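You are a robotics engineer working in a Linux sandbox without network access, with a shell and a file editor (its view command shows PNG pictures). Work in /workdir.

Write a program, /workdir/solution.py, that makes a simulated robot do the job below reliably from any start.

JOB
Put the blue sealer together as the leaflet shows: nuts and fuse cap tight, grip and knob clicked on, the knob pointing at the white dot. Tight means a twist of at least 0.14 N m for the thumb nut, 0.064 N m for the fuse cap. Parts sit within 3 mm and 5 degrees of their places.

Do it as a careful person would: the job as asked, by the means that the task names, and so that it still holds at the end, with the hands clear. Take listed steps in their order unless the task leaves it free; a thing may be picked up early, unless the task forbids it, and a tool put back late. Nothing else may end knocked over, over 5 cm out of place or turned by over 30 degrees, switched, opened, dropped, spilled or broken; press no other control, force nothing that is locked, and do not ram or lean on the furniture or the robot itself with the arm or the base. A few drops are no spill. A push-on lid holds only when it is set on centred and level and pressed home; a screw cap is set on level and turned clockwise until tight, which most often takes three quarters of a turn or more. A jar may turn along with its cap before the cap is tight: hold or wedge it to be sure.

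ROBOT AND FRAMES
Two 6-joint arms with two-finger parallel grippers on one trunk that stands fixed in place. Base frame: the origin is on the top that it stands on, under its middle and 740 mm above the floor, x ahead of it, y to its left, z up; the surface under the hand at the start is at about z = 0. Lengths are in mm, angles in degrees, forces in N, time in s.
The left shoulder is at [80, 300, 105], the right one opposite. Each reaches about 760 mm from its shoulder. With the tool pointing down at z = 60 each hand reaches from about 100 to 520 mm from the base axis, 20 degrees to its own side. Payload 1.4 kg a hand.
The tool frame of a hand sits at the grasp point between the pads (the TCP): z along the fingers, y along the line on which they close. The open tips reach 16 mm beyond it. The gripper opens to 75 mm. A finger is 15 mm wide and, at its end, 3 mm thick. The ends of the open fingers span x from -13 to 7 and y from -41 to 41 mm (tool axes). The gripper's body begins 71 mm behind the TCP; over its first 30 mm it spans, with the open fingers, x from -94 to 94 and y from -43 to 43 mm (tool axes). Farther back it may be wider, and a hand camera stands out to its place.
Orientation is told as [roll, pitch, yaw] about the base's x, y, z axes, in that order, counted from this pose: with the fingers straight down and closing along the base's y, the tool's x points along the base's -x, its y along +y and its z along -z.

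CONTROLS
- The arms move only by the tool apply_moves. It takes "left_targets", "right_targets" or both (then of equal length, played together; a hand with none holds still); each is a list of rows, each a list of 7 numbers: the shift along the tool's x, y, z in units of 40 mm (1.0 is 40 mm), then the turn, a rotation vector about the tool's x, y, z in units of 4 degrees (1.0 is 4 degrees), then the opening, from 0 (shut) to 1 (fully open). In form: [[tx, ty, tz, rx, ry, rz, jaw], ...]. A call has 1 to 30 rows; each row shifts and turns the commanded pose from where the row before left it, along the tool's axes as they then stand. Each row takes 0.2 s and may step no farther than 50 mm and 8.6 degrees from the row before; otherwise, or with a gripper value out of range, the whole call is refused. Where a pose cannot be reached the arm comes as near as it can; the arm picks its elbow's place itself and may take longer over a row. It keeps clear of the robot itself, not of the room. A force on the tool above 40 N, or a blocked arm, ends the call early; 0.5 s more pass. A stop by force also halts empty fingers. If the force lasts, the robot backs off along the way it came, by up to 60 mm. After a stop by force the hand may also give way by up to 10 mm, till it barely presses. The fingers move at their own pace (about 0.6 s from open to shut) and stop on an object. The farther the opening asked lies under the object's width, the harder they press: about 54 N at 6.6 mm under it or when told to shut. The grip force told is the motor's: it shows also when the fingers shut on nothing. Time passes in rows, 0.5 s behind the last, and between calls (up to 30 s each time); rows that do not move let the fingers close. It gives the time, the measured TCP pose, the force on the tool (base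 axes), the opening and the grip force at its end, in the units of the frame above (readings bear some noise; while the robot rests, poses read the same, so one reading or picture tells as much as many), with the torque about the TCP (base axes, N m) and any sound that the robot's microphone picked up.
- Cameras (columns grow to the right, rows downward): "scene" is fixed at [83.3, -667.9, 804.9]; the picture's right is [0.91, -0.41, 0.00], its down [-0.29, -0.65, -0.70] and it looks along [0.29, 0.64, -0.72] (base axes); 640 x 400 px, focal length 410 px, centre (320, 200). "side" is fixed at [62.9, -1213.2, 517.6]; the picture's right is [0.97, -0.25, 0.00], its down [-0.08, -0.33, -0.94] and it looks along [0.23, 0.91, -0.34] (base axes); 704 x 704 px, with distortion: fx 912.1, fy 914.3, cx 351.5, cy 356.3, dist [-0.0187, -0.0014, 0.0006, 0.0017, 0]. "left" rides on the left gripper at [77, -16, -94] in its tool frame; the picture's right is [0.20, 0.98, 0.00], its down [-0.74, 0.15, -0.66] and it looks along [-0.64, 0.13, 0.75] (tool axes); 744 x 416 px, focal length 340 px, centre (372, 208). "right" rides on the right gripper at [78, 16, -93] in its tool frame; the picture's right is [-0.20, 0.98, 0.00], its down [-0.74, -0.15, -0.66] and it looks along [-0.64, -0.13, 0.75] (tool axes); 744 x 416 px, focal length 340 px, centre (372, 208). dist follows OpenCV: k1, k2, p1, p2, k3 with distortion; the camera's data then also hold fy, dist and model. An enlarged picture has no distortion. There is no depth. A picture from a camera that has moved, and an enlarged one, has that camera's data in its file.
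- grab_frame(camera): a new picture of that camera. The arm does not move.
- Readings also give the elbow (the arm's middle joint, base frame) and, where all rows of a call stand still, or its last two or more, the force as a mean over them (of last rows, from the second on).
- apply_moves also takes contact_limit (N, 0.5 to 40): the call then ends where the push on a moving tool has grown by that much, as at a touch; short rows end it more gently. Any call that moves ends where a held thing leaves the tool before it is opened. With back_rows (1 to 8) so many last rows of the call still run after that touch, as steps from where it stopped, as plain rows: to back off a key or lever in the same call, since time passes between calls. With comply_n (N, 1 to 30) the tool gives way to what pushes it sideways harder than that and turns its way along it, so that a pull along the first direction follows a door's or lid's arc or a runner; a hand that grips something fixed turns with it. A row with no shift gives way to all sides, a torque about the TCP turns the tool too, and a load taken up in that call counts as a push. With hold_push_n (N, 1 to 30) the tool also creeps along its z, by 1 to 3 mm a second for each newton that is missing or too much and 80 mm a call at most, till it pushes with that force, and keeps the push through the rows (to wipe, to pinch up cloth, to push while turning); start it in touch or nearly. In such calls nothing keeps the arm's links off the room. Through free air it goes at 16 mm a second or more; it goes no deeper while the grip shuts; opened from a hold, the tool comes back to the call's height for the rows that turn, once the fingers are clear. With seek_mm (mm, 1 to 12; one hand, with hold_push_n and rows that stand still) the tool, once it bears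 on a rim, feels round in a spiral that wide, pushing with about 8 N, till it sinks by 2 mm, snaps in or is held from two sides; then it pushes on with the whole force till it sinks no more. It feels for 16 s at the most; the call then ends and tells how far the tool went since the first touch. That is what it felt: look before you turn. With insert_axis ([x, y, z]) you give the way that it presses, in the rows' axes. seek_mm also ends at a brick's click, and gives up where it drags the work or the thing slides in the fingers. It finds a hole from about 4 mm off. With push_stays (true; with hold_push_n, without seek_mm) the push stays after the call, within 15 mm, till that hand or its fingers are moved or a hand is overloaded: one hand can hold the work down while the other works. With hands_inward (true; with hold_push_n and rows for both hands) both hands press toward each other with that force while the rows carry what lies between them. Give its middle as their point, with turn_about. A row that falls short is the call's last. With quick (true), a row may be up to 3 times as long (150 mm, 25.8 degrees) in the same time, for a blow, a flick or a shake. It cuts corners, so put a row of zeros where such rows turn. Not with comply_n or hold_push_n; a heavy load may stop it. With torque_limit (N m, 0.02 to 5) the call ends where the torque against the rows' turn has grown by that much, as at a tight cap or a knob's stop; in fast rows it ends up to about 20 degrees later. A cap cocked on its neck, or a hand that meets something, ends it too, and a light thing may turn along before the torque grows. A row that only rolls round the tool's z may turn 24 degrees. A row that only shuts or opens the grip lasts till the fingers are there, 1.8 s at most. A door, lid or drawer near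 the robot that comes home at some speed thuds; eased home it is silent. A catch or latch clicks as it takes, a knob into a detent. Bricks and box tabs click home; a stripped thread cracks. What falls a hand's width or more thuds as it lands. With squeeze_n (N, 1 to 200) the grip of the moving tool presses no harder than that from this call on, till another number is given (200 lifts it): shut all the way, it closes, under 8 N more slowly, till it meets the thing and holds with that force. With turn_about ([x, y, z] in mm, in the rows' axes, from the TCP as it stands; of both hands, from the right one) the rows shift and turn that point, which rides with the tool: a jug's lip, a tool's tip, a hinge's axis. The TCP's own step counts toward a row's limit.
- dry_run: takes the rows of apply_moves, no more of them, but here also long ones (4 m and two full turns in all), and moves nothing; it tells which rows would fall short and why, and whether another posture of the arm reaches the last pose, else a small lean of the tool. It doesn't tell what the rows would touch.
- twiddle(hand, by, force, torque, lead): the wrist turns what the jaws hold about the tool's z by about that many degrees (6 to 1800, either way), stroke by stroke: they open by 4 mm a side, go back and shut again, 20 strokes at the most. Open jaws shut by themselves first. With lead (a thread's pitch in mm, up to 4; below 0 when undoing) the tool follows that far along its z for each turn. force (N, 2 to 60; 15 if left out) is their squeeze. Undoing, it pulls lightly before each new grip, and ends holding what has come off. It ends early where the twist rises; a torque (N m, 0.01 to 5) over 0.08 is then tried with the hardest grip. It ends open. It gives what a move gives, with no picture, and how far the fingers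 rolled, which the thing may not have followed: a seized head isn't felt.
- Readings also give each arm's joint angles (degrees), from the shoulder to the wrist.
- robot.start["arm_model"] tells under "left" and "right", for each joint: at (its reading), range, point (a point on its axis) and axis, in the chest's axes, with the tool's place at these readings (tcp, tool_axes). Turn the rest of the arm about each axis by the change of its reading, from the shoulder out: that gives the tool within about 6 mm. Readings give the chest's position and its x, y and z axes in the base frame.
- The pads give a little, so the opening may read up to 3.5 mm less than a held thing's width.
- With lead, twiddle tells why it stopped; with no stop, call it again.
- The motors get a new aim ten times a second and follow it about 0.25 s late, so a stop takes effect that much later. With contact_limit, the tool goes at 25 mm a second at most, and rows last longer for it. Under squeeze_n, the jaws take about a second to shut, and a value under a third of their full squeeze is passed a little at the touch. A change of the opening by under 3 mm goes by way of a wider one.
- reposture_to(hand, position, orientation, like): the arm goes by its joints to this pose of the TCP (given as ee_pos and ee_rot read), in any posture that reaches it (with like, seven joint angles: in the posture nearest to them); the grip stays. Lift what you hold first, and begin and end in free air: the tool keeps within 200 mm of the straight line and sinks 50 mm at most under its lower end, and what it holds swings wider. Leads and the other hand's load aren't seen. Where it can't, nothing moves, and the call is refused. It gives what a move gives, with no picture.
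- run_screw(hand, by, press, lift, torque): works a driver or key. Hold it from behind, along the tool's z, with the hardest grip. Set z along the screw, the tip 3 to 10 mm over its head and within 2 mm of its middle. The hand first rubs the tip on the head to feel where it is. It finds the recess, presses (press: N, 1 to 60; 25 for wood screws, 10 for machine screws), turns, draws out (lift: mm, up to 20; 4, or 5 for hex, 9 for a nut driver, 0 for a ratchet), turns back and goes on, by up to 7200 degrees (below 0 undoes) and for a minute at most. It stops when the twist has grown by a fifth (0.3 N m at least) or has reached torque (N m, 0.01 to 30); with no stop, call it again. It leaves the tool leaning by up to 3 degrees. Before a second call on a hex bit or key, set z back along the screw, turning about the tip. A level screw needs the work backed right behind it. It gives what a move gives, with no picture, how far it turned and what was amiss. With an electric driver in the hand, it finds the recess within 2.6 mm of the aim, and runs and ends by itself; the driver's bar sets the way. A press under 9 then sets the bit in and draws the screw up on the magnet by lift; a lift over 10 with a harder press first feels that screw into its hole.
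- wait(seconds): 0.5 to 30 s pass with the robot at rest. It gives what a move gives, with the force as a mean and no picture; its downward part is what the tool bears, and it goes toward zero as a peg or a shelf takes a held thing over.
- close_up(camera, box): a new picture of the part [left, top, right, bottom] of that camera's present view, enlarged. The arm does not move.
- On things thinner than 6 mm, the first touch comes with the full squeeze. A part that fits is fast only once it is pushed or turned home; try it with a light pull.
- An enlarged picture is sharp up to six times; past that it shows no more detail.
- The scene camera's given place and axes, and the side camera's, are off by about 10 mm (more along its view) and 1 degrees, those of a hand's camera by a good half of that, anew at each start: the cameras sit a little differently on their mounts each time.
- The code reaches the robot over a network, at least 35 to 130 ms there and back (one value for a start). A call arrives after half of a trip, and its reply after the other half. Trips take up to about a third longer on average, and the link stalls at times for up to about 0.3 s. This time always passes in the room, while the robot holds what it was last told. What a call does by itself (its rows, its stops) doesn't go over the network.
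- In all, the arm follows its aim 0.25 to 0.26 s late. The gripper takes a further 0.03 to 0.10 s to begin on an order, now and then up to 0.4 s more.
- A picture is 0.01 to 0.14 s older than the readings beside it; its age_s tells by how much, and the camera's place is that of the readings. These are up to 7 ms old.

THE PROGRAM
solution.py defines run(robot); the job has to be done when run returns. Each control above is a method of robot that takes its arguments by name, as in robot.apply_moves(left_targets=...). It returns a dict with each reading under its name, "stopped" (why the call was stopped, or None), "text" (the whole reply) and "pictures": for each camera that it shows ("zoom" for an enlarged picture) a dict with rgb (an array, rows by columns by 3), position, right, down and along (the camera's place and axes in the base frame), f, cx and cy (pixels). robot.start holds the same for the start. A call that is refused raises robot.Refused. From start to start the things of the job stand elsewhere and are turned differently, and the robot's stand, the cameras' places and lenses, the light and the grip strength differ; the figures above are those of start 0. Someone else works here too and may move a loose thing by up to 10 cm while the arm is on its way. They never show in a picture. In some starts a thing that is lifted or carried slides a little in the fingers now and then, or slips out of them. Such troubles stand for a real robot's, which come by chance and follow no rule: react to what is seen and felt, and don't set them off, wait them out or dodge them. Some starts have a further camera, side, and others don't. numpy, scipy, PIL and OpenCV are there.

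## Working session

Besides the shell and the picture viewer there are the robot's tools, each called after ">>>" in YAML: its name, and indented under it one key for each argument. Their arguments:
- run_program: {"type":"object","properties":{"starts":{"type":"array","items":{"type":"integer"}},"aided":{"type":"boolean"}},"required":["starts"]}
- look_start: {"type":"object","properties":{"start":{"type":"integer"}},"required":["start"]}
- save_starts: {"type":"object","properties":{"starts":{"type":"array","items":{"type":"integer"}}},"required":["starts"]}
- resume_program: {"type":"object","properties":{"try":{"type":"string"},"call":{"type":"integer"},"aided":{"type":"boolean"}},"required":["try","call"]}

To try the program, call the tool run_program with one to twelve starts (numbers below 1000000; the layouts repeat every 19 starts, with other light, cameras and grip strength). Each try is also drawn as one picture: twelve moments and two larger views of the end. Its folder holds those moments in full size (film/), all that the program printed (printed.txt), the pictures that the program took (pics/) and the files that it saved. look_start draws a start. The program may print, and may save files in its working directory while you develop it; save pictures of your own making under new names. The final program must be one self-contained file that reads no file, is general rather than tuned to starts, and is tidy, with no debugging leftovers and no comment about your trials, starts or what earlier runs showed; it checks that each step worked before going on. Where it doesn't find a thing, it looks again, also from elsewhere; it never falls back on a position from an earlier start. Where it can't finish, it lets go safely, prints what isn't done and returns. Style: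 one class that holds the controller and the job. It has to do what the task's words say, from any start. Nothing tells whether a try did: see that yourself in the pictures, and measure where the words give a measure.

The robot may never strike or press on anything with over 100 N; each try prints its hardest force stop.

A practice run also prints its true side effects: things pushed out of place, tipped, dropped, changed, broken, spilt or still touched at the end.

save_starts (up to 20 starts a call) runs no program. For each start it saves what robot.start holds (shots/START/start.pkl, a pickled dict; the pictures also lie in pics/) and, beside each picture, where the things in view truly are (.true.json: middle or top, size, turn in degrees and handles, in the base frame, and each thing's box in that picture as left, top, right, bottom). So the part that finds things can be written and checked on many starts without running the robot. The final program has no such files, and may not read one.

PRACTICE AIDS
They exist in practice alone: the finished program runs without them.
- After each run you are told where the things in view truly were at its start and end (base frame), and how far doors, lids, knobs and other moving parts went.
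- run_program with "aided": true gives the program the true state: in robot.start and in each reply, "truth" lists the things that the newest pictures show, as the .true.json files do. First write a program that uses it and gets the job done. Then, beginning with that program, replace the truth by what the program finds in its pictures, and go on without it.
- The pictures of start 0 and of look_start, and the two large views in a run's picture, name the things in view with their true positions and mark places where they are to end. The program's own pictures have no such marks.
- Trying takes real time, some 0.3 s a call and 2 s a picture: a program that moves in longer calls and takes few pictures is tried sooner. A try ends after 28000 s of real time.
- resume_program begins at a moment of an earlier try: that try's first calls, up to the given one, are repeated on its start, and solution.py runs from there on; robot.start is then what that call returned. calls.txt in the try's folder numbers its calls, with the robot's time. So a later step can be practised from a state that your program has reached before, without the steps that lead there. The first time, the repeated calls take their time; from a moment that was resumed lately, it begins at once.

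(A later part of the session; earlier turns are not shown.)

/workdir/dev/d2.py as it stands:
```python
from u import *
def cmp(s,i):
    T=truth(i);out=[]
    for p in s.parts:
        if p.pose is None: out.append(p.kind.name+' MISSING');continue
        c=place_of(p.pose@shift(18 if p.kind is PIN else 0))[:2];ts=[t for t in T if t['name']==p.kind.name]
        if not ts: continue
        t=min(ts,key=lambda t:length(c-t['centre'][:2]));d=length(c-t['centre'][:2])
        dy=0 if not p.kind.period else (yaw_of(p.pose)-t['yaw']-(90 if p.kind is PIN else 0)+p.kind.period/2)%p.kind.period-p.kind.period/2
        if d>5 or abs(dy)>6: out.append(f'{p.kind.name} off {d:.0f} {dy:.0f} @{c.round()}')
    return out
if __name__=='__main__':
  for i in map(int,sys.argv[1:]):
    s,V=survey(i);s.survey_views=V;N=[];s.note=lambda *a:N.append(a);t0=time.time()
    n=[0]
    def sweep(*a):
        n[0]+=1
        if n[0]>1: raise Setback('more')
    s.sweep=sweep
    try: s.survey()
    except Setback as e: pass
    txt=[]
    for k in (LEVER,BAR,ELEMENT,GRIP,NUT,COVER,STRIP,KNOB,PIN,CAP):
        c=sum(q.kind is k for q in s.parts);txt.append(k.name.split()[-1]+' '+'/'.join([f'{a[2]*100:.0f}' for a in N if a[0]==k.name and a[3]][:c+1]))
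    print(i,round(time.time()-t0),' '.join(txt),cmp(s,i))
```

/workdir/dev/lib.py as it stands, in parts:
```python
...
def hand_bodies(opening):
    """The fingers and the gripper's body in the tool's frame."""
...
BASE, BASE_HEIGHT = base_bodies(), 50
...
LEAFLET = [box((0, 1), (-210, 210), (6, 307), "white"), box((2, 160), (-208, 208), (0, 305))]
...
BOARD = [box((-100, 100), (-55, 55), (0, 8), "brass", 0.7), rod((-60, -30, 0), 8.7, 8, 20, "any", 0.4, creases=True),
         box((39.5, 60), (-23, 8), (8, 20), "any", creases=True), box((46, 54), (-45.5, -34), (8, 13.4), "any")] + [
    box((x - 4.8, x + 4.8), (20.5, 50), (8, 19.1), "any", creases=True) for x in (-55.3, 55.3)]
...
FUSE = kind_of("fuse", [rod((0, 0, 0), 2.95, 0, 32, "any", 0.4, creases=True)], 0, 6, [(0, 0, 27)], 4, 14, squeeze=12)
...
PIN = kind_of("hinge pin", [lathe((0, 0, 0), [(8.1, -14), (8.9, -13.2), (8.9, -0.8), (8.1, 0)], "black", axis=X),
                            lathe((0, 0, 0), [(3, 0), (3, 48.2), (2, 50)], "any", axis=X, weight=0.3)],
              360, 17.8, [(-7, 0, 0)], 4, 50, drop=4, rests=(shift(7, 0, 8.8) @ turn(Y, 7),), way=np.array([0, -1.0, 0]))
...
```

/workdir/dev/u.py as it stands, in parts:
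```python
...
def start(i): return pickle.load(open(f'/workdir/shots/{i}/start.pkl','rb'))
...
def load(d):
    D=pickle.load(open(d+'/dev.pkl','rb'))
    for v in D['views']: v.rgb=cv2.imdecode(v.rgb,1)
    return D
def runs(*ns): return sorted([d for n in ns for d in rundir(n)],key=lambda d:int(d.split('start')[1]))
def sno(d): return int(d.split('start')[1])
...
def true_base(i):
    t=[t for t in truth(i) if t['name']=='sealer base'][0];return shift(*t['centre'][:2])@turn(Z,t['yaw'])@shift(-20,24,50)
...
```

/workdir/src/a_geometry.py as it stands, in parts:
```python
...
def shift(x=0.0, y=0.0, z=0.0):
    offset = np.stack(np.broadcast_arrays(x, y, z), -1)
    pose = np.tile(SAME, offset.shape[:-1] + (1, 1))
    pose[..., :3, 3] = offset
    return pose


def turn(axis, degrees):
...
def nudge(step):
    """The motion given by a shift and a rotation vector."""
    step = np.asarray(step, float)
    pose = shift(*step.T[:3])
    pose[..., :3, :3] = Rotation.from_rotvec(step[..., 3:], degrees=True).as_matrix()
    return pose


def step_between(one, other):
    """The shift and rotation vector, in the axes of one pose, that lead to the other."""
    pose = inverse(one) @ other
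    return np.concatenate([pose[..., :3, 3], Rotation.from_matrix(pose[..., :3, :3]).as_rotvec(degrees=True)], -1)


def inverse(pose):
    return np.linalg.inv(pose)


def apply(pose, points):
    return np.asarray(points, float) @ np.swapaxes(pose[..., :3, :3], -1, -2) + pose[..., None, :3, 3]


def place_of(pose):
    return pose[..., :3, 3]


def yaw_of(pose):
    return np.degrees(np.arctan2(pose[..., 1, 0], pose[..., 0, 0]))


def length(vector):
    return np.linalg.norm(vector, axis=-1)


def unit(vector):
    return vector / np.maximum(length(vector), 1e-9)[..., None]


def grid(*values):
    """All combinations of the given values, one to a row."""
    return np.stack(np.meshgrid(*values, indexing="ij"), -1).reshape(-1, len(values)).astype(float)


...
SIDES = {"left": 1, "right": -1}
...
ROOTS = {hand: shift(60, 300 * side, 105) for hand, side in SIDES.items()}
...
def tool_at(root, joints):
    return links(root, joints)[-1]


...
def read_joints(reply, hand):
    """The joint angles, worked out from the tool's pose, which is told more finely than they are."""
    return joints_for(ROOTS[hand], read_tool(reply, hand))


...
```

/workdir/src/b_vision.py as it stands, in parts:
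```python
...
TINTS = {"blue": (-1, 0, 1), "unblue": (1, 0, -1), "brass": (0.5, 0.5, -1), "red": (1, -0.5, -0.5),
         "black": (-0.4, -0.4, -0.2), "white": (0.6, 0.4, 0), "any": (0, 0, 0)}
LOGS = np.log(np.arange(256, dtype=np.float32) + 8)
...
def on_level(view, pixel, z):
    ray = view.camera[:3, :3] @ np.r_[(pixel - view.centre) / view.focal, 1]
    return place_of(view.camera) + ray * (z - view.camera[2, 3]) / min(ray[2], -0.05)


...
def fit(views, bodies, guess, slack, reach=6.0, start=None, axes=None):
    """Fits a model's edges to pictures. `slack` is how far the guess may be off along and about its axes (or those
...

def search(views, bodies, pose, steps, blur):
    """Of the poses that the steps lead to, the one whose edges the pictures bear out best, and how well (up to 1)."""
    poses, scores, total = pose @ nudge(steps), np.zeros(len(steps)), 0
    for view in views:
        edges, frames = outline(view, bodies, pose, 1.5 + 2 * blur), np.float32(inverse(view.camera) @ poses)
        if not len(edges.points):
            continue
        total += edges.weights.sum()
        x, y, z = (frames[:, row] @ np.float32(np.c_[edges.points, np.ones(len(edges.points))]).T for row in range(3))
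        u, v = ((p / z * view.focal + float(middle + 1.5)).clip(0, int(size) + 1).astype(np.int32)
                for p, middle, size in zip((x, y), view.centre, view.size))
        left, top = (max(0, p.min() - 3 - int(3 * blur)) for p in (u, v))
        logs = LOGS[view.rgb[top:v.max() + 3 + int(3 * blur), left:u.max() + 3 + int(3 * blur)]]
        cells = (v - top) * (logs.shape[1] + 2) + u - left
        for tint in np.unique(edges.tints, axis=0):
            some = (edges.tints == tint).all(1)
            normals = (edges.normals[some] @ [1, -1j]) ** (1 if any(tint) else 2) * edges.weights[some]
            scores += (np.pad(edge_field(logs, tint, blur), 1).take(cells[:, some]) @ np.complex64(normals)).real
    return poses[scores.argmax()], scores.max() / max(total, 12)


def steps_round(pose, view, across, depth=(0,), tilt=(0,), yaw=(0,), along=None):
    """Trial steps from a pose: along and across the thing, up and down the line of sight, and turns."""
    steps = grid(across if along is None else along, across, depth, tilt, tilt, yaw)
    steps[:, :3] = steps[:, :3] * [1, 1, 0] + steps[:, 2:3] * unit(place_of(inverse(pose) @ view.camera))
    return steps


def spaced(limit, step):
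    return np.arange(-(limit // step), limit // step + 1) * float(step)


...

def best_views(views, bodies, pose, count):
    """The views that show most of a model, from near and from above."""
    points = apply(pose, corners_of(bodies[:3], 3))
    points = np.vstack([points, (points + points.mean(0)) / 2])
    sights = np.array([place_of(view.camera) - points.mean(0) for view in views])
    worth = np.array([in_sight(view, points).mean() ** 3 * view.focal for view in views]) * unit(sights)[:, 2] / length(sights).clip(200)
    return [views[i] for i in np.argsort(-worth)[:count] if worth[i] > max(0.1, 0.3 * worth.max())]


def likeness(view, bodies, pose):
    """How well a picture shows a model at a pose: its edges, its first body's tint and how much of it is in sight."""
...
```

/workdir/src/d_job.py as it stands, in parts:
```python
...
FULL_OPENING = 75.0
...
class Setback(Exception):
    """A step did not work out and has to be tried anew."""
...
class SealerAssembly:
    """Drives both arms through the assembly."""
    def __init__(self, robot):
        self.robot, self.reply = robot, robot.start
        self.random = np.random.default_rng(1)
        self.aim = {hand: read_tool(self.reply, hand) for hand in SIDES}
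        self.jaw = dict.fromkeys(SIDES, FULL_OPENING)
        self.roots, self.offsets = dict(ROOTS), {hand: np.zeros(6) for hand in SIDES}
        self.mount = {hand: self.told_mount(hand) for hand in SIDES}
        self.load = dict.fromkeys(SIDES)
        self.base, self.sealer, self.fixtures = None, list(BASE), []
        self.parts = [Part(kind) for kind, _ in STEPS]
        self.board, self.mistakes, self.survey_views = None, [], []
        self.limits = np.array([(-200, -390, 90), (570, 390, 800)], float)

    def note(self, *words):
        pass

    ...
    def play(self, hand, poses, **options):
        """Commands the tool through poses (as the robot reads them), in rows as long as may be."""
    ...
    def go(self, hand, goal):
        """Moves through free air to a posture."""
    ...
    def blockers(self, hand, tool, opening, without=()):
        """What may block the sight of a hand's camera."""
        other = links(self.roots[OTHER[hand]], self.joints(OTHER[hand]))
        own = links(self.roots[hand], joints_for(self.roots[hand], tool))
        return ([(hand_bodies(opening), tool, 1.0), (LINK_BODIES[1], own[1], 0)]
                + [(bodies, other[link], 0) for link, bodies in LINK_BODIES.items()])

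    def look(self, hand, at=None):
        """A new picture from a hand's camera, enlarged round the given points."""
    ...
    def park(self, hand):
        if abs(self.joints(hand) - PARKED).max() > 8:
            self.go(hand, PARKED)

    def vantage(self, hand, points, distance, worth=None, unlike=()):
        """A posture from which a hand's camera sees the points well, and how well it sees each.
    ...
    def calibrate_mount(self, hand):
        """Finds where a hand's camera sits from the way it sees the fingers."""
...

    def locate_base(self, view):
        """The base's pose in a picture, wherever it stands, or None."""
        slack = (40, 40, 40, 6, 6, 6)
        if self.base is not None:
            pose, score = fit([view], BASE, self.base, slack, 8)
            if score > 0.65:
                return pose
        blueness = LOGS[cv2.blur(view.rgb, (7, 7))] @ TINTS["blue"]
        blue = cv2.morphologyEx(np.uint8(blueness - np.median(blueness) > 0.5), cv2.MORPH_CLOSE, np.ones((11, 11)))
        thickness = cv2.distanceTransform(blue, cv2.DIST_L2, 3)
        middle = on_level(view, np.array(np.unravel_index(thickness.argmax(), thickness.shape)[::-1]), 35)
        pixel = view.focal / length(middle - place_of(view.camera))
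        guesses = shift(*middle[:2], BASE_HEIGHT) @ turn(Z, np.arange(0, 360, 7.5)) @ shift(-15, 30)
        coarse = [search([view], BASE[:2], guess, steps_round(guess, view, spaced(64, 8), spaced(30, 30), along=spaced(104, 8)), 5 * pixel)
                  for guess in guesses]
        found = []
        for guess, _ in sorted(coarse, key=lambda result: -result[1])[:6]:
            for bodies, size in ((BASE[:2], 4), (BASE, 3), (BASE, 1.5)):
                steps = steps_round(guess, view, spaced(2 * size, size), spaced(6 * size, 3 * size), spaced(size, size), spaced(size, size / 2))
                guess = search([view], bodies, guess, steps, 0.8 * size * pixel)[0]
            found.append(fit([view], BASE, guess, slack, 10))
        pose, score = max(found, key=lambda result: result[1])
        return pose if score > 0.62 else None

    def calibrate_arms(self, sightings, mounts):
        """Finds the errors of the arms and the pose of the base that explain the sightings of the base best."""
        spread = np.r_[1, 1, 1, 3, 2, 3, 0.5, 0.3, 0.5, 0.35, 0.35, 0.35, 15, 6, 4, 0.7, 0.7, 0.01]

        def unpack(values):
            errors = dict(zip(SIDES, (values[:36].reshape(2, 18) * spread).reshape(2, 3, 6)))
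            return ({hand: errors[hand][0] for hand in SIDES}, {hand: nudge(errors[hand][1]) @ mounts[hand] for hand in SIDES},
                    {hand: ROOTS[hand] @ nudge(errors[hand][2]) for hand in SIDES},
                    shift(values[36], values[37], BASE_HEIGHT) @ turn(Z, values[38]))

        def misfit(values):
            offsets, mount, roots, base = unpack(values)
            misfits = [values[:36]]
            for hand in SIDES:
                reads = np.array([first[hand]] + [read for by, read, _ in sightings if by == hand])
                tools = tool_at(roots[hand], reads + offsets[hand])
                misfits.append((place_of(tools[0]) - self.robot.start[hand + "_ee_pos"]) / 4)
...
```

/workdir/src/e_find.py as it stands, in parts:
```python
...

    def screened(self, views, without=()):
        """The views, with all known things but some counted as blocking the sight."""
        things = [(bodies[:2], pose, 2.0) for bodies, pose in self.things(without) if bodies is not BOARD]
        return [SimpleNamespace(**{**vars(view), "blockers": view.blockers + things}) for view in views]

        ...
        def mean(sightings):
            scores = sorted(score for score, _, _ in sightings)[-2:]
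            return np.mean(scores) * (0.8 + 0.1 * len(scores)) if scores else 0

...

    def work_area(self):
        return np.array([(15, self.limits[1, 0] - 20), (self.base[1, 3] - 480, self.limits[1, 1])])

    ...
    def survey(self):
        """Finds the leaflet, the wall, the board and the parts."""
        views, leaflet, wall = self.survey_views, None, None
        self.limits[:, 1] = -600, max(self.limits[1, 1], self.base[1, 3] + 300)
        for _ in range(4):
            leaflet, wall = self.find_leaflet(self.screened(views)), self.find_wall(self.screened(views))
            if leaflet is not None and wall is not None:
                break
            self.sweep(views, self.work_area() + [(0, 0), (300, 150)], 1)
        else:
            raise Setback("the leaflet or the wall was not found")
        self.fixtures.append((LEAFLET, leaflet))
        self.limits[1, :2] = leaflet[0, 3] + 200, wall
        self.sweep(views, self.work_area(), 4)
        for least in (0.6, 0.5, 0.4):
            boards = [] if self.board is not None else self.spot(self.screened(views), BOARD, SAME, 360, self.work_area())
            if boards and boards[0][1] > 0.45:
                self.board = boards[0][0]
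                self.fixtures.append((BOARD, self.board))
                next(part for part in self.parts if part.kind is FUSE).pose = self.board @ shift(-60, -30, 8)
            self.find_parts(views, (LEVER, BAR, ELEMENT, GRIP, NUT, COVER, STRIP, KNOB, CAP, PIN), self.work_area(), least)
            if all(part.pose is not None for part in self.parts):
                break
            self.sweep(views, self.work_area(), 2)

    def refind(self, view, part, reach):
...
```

View /workdir/pics/s.png

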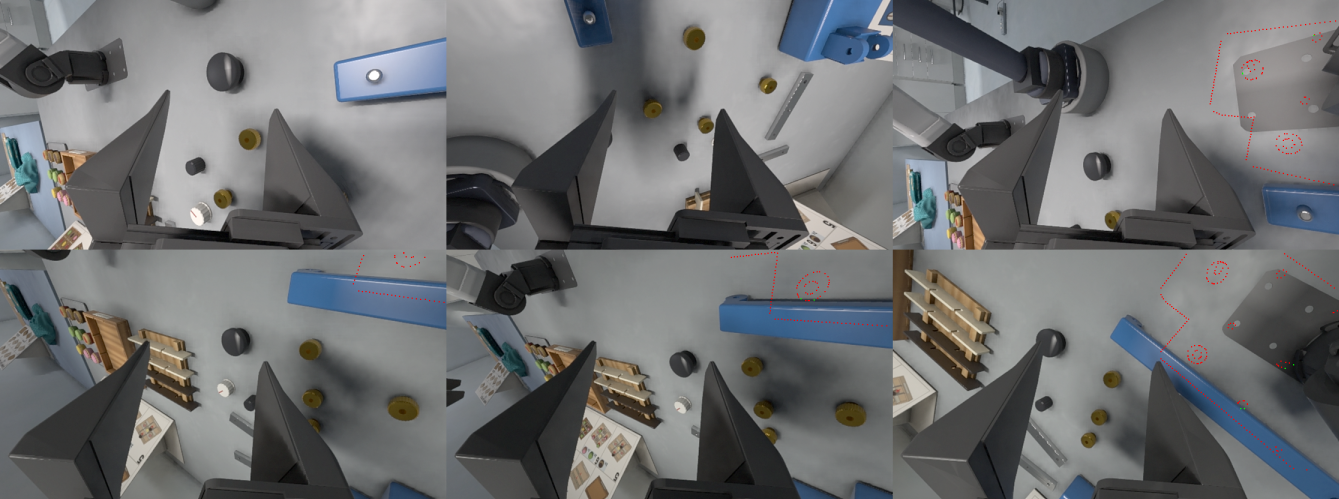

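```bash
cd /workdir/dev && export OMP_NUM_THREADS=1 && python - <<'E'
p='../src/d_job.py';s=open(p).read()
a=s.index("    def locate_base(");
s=s[:a]+'''    def locate_base(self, view):
        """The base's pose in a picture, wherever it stands, or None."""
        slack = (40, 40, 40, 6, 6, 6)

        def merit(pose):
            return likeness(view, self.sealer, pose) * (abs(pose[2, 3] - BASE_HEIGHT) < 45 and pose[2, 2] > 0.98)

        if self.base is not None:
            pose = fit([view], self.sealer, self.base, slack, 8)[0]
            if merit(pose) > 0.5:
                return pose
        blueness = LOGS[cv2.blur(view.rgb, (7, 7))] @ TINTS["blue"]
        blue = cv2.morphologyEx(np.uint8(blueness - np.median(blueness) > 0.5), cv2.MORPH_CLOSE, np.ones((11, 11)))
        thickness = cv2.distanceTransform(blue, cv2.DIST_L2, 3)
        middle = on_level(view, np.array(np.unravel_index(thickness.argmax(), thickness.shape)[::-1]), 35)
        pixel = view.focal / length(middle - place_of(view.camera))
        guesses = shift(*middle[:2], BASE_HEIGHT) @ turn(Z, np.arange(0, 360, 7.5)) @ shift(-15, 30)
        coarse = [search([view], BASE[:2], guess, steps_round(guess, view, spaced(64, 8), spaced(30, 30), along=spaced(104, 8)), 5 * pixel, 60)
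                  for guess in guesses]
        found = []
        for guess, _ in sorted(coarse, key=lambda result: -result[1])[:6]:
            for bodies, size in ((BASE[:2], 4), (self.sealer, 3), (self.sealer, 1.5)):
                steps = steps_round(guess, view, spaced(2 * size, size), spaced(6 * size, 3 * size), spaced(size, size), spaced(size, size / 2))
                guess = search([view], bodies, guess, steps, 0.8 * size * pixel)[0]
            found.append(fit([view], self.sealer, guess, slack, 10)[0])
        pose = max(found, key=merit)
        self.note("base", merit(pose))
        return pose if merit(pose) > 0.45 else None

    def calibrate_arms(self, poses, sightings, views):
        """Finds the errors of the arms, and the poses of things on the table, that explain the sightings best.
        A sighting is a view, the number of a thing, some points of it and the pose in which the camera saw it."""
        spread = np.r_[1, 1, 1, 3, 2, 3, 0.5, 0.3, 0.5, 0.35, 0.35, 0.35, 15, 6, 4, 0.7, 0.7, 0.01]
        hands, reads, things, marks, seen = map(np.array, zip(*[
            (view.hand, view.read, thing, mark, apply(pose, mark)[0]) for view, thing, points, pose in sightings for mark in points]))
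        first = {hand: read_joints(self.robot.start, hand) for hand in SIDES}

        def adopt(values):
            for hand, (offsets, mount, root) in zip(SIDES, (values[:36].reshape(2, 18) * spread).reshape(2, 3, 6)):
                self.offsets[hand], self.mount[hand] = offsets, nudge(mount) @ self.first_mount[hand]
                self.roots[hand] = ROOTS[hand] @ nudge(root)
            x, y, yaw = values[36:].reshape(-1, 3).T * 50
            return shift(*(place_of(poses) + np.c_[x, y, 0 * x]).T) @ turn(Z, yaw) @ shift(*-place_of(poses).T) @ poses

        def misfit(values):
            points, misfits = apply(adopt(values)[things], marks[:, None]), [values]
            for hand in SIDES:
                mine = hands == hand
                tools = tool_at(self.roots[hand], np.vstack([first[hand], reads[mine]]) + self.offsets[hand])
                expected = apply(inverse(tools[1:] @ self.mount[hand]), points[mine])[:, 0]
                misfits += [(place_of(tools[0]) - self.robot.start[hand + "_ee_pos"]) / 4,
                            ((unit(expected) - unit(seen[mine])) * length(seen[mine])[:, None]).ravel()]
            return np.concatenate(misfits)

        solution = least_squares(misfit, np.zeros(36 + 3 * len(poses)), loss="soft_l1", f_scale=2, max_nfev=25)
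        poses = adopt(solution.x)
        self.note("misfit", len(sightings), np.sqrt(np.mean(solution.fun[len(solution.x):] ** 2)), np.median(abs(solution.fun[len(solution.x):])))
        for view in views:
            tool = tool_at(self.roots[view.hand], view.read + self.offsets[view.hand])
            view.camera, view.blockers[0] = tool @ self.mount[view.hand], (hand_bodies(FULL_OPENING), tool, 1.5)
        return poses

    def calibrate(self):
        """Finds the base and looks at it from several postures of each arm."""
        for hand in SIDES:
            self.play(hand, [shift(z=25) @ self.aim[hand]])
            self.park(hand)
            self.calibrate_mount(hand)
        self.first_mount, sightings, views = dict(self.mount), [], self.survey_views
        table = grid(np.arange(250, 500, 40), np.arange(-300, 420, 40), [BASE_HEIGHT])
        unseen = np.ones(len(table))
        for hand in SIDES:
            tried = []
            while sum(view.hand == hand for view, *_ in sightings) < 4:
                if len(tried) > 12:
                    raise Setback("the base was not found")
                if self.base is None:
                    joints, quality = self.vantage(hand, table, (300, 450), unseen)
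                    unseen *= 1 - 0.7 * quality
                else:
                    top = apply(self.base, grid([-125, -60, 20, 90, 160], [-85, -40, 0, 40], [0]))
                    joints, _ = self.vantage(hand, top, (180, 400), unlike=tried)
                tried.append(joints)
                self.go(hand, joints)
                views.append(self.look(hand))
                pose = self.locate_base(views[-1])
                if pose is not None:
                    sightings.append((views[-1], 0, marks_of(BASE), inverse(views[-1].camera) @ pose))
                    self.base, = self.calibrate_arms(levelled(pose, BASE_HEIGHT)[None], sightings, views)
            self.park(hand)

    def recalibrate(self, views):
        """Calibrates the arms anew, with all things that have been found as landmarks."""
        parts = [part for part in self.parts if part.pose is not None and part.kind not in (PIN, FUSE)]
        things = [(BASE, self.base), *self.fixtures, *((part.kind.bodies, part.pose) for part in parts)]
        sightings = []
        for number, ((bodies, pose), part) in enumerate(zip(things, [None] * (len(things) - len(parts)) + parts)):
            slack = (10, 10, 10, 2, 2, 2) if part is None else (5, 5, 1, 0.3, 0.3, 2)
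            for view in best_views(self.screened(views, [part], bodies), bodies, pose, 16 if part is None else 5):
                guess = search([view], bodies, pose, steps_round(pose, view, spaced(9, 1.5)), 1.3)[0]
                guess = fit([view], bodies, guess, slack, 5)[0]
                if likeness(view, bodies, guess) > 0.5:
                    sightings.append((view, number, marks_of(bodies), inverse(view.camera) @ guess))
        self.base, *poses = self.calibrate_arms(np.array([pose for _, pose in things]), sightings, views)
        self.fixtures = [(bodies, poses.pop(0)) for bodies, _ in self.fixtures]
        for part in parts:
            part.pose = poses.pop(0)
'''
open(p,'w').write(s)
p='../src/b_vision.py';s=open(p).read()
s=s.replace("def search(views, bodies, pose, steps, blur):","def search(views, bodies, pose, steps, blur, fewest=12):").replace("max(total, 12)","max(total, fewest)")
s=s.replace("def best_views(",'''def marks_of(bodies):
    """A few points that stand for a model: its middle, its ends or its corners, by its size."""
    corners = np.vstack([body.corners for body in bodies if body.tint])
    low, high = corners.min(0), corners.max(0)
    return grid(*[(a, b) if b - a > 60 else [(a + b) / 2] for a, b in zip(low, high)])


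def best_views(''')
open(p,'w').write(s)
p='../src/a_geometry.py';s=open(p).read()
s=s.replace("def length(",'''def levelled(pose, z):
    return shift(*pose[:2, 3], z) @ turn(Z, yaw_of(pose))


def length(''');open(p,'w').write(s)
p='../src/e_find.py';s=open(p).read()
s=s.replace("def screened(self, views, without=()):","def screened(self, views, without=(), model=None):").replace("if bodies is not BOARD]","if bodies is not BOARD and bodies[0] is not (model or [None])[0]]")
s=s.replace("""            if boards and boards[0][1] > 0.45:
                self.board = boards[0][0]
                self.fixtures.append((BOARD, self.board))
                next(part for part in self.parts if part.kind is FUSE).pose = self.board @ shift(-60, -30, 8)
""","""            if boards and boards[0][1] > 0.45:
                self.fixtures.append((BOARD, boards[0][0]))
""").replace("""self.work_area(), least)
""","""self.work_area(), least)
            self.recalibrate(views)
            if self.board is not None:
                next(part for part in self.parts if part.kind is FUSE).pose = self.board @ shift(-60, -30, 8)
""").replace("    def work_area(","""    @property
    def board(self):
        return next((pose for bodies, pose in self.fixtures if bodies is BOARD), None)

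    def work_area(""")
open(p,'w').write(s)
p='../src/d_job.py';s=open(p).read()
s=s.replace("self.board, self.mistakes, self.survey_views = None, [], []","self.first_mount, self.mistakes, self.survey_views = None, [], []").replace("part.kind not in (PIN, FUSE)","part.kind.name not in (PIN.name, FUSE.name)")
open(p,'w').write(s)
E
cat >> u.py <<'E'
def revive(d):
    D=load(d)
    class R: start=D['start']
    s=SealerAssembly(R);s.offsets,s.mount,s.roots,s.base,s.limits=D['offsets'],D['mount'],D['roots'],D['base'],D['limits'];s.first_mount=dict(s.mount)
    s.fixtures=[({2:LEAFLET,6:BOARD}.get(len(b),b),p) for b,p in D['fixtures']]
    for p,(n,pose) in zip(s.parts,D['parts']): p.pose=pose
    return s,D
E
cat > a.py <<'E'
from u import *
from d2 import cmp
for d in runs(11):
    i=sno(d)
    if i in (12,16): continue
    s,D=revive(d);s.note=lambda *a:print('  ',*a,end='')
    V=[v for v in D['views'][4:] if not hasattr(v,'part')];E=[v for v in D['views'] if hasattr(v,'part')]
    print(i,'base likeness',[round(likeness(v,BASE,fit([v],BASE,s.base,(40,40,40,6,6,6),8)[0]),2).item() for v in V[:10]])
    def held():
        out=[]
        for v,rel in zip(E,RL):
            p=s.parts[v.part]
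            if p.kind in (PIN,FUSE): continue
            c=place_of(inverse(tool_at(s.roots[v.hand],v.read+s.offsets[v.hand])@s.mount[v.hand])@p.pose);out.append(length(unit(c)-unit(place_of(rel)))*length(c))
        return np.round(out,1)
    RL=[inverse(v.camera)@v.pose for v in E];t0=time.time()
    s.recalibrate(V);s.recalibrate(V);print('\n   held-out',held(),round(time.time()-t0),cmp(s,i),step_between(true_base(i),s.base)[[0,1,5]],[place_of(s.roots[h])-place_of(ROOTS[h]) for h in SIDES])
E
python build.py; python a.py
```

```text
2 base likeness [0.76, 0.56, 0.69, 0.76, 0.78, 0.8, 0.75, 0.66, 0.84, 0.71]
   misfit 63 0.6335968940842029 0.3760390734576257   misfit 65 0.6789337703458599 0.3587418413069067
   held-out [1.  2.1 4.6 0.6 1.7 3.  1.9 1.8 3.6 2.6 1.3 0.9 0.7] 16 ['fuse off 6 0 @[342. 376.]', 'hinge pin off 8 -2 @[542. 220.]'] [ 0.03  0.41 -0.54] [array([10.36, -2.52, -2.92]), array([10.37,  1.29, -1.33])]
5 base likeness [0.69, 0.76, 0.74, 0.77, 0.66, 0.66, 0.73, 0.72, 0.7, 0.74]
   misfit 56 0.717582394183174 0.3617081614877998   misfit 56 0.6957724144708463 0.3433618005038008
   held-out [0.3 0.4 1.7 2.  2.4 1.6 1.3 1.5 2.  1.3 1.  1.3 1. ] 10 [] [0.48 1.19 0.02] [array([ 0.32, -1.39, -1.67]), array([5.55, 1.1 , 2.07])]
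8 base likeness [0.72, 0.76, 0.71, 0.76, 0.53, 0.74, 0.7, 0.76, 0.76, 0.63]
   misfit 63 0.7593909823815437 0.33684522826988605   misfit 62 0.7696789923657242 0.34420553488209493
   held-out [2.  1.8 0.9 1.4 3.2 1.6 0.5 2.4 3.4 2.2 1.3 2.4] 13 ['strip cover MISSING', 'fuse off 8 0 @[346. 566.]', 'hinge pin off 192 -11 @[257. 271.]'] [-0.05  0.75 -0.21] [array([-7.05,  2.08,  0.64]), array([5.88, 0.52, 4.67])]
10 base likeness [0.74, 0.78, 0.71, 0.77, 0.67, 0.67, 0.72, 0.77, 0.81, 0.64]
   misfit 65 0.8136931383693976 0.43676112813003165   misfit 65 0.7929711926325088 0.4317977845353481
   held-out [3.  3.9 2.7 0.9 3.8 0.6 2.4 2.7 0.9 1.7 2.  0.5 1.3] 14 ['fuse off 5 0 @[303. 564.]'] [-0.48  1.46 -0.06] [array([ 1.64, -1.12, -2.5 ]), array([10.48,  3.53,  1.35])]
15 base likeness [0.79, 0.74, 0.72, 0.78, 0.75, 0.77, 0.71, 0.79, 0.71, 0.64]
   misfit 62 0.9049028542491911 0.41217250779283016   misfit 61 0.8875812535076275 0.39302402518756224
   held-out [1.6 3.1 3.3 1.7 1.7 3.7 3.2 3.5 0.7 3.1 2.  0.8 1.8] 10 ['fuse off 8 0 @[356. 565.]'] [-0.22  0.7   0.34] [array([-1.44,  1.17, -0.72]), array([ 4.81, -2.44,  5.58])]
17 base likeness [0.8, 0.79, 0.76, 0.72, 0.73, 0.81, 0.71, 0.78, 0.71, 0.69]
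   misfit 64 1.0173185045362418 0.40512375584206045   misfit 63 0.993956818980538 0.38832140376879526
   held-out [3.9 1.9 1.7 0.7 1.9 1.6 2.4 3.8 0.7 1.7 0.7 0.5 0.9] 14 ['fuse off 9 0 @[305. 480.]', 'hinge pin off 722 71 @[ 323. -314.]'] [ 1.37  1.52 -0.24] [array([ 3.37, -1.25, -1.91]), array([-3.36,  0.95,  3.26])]
```

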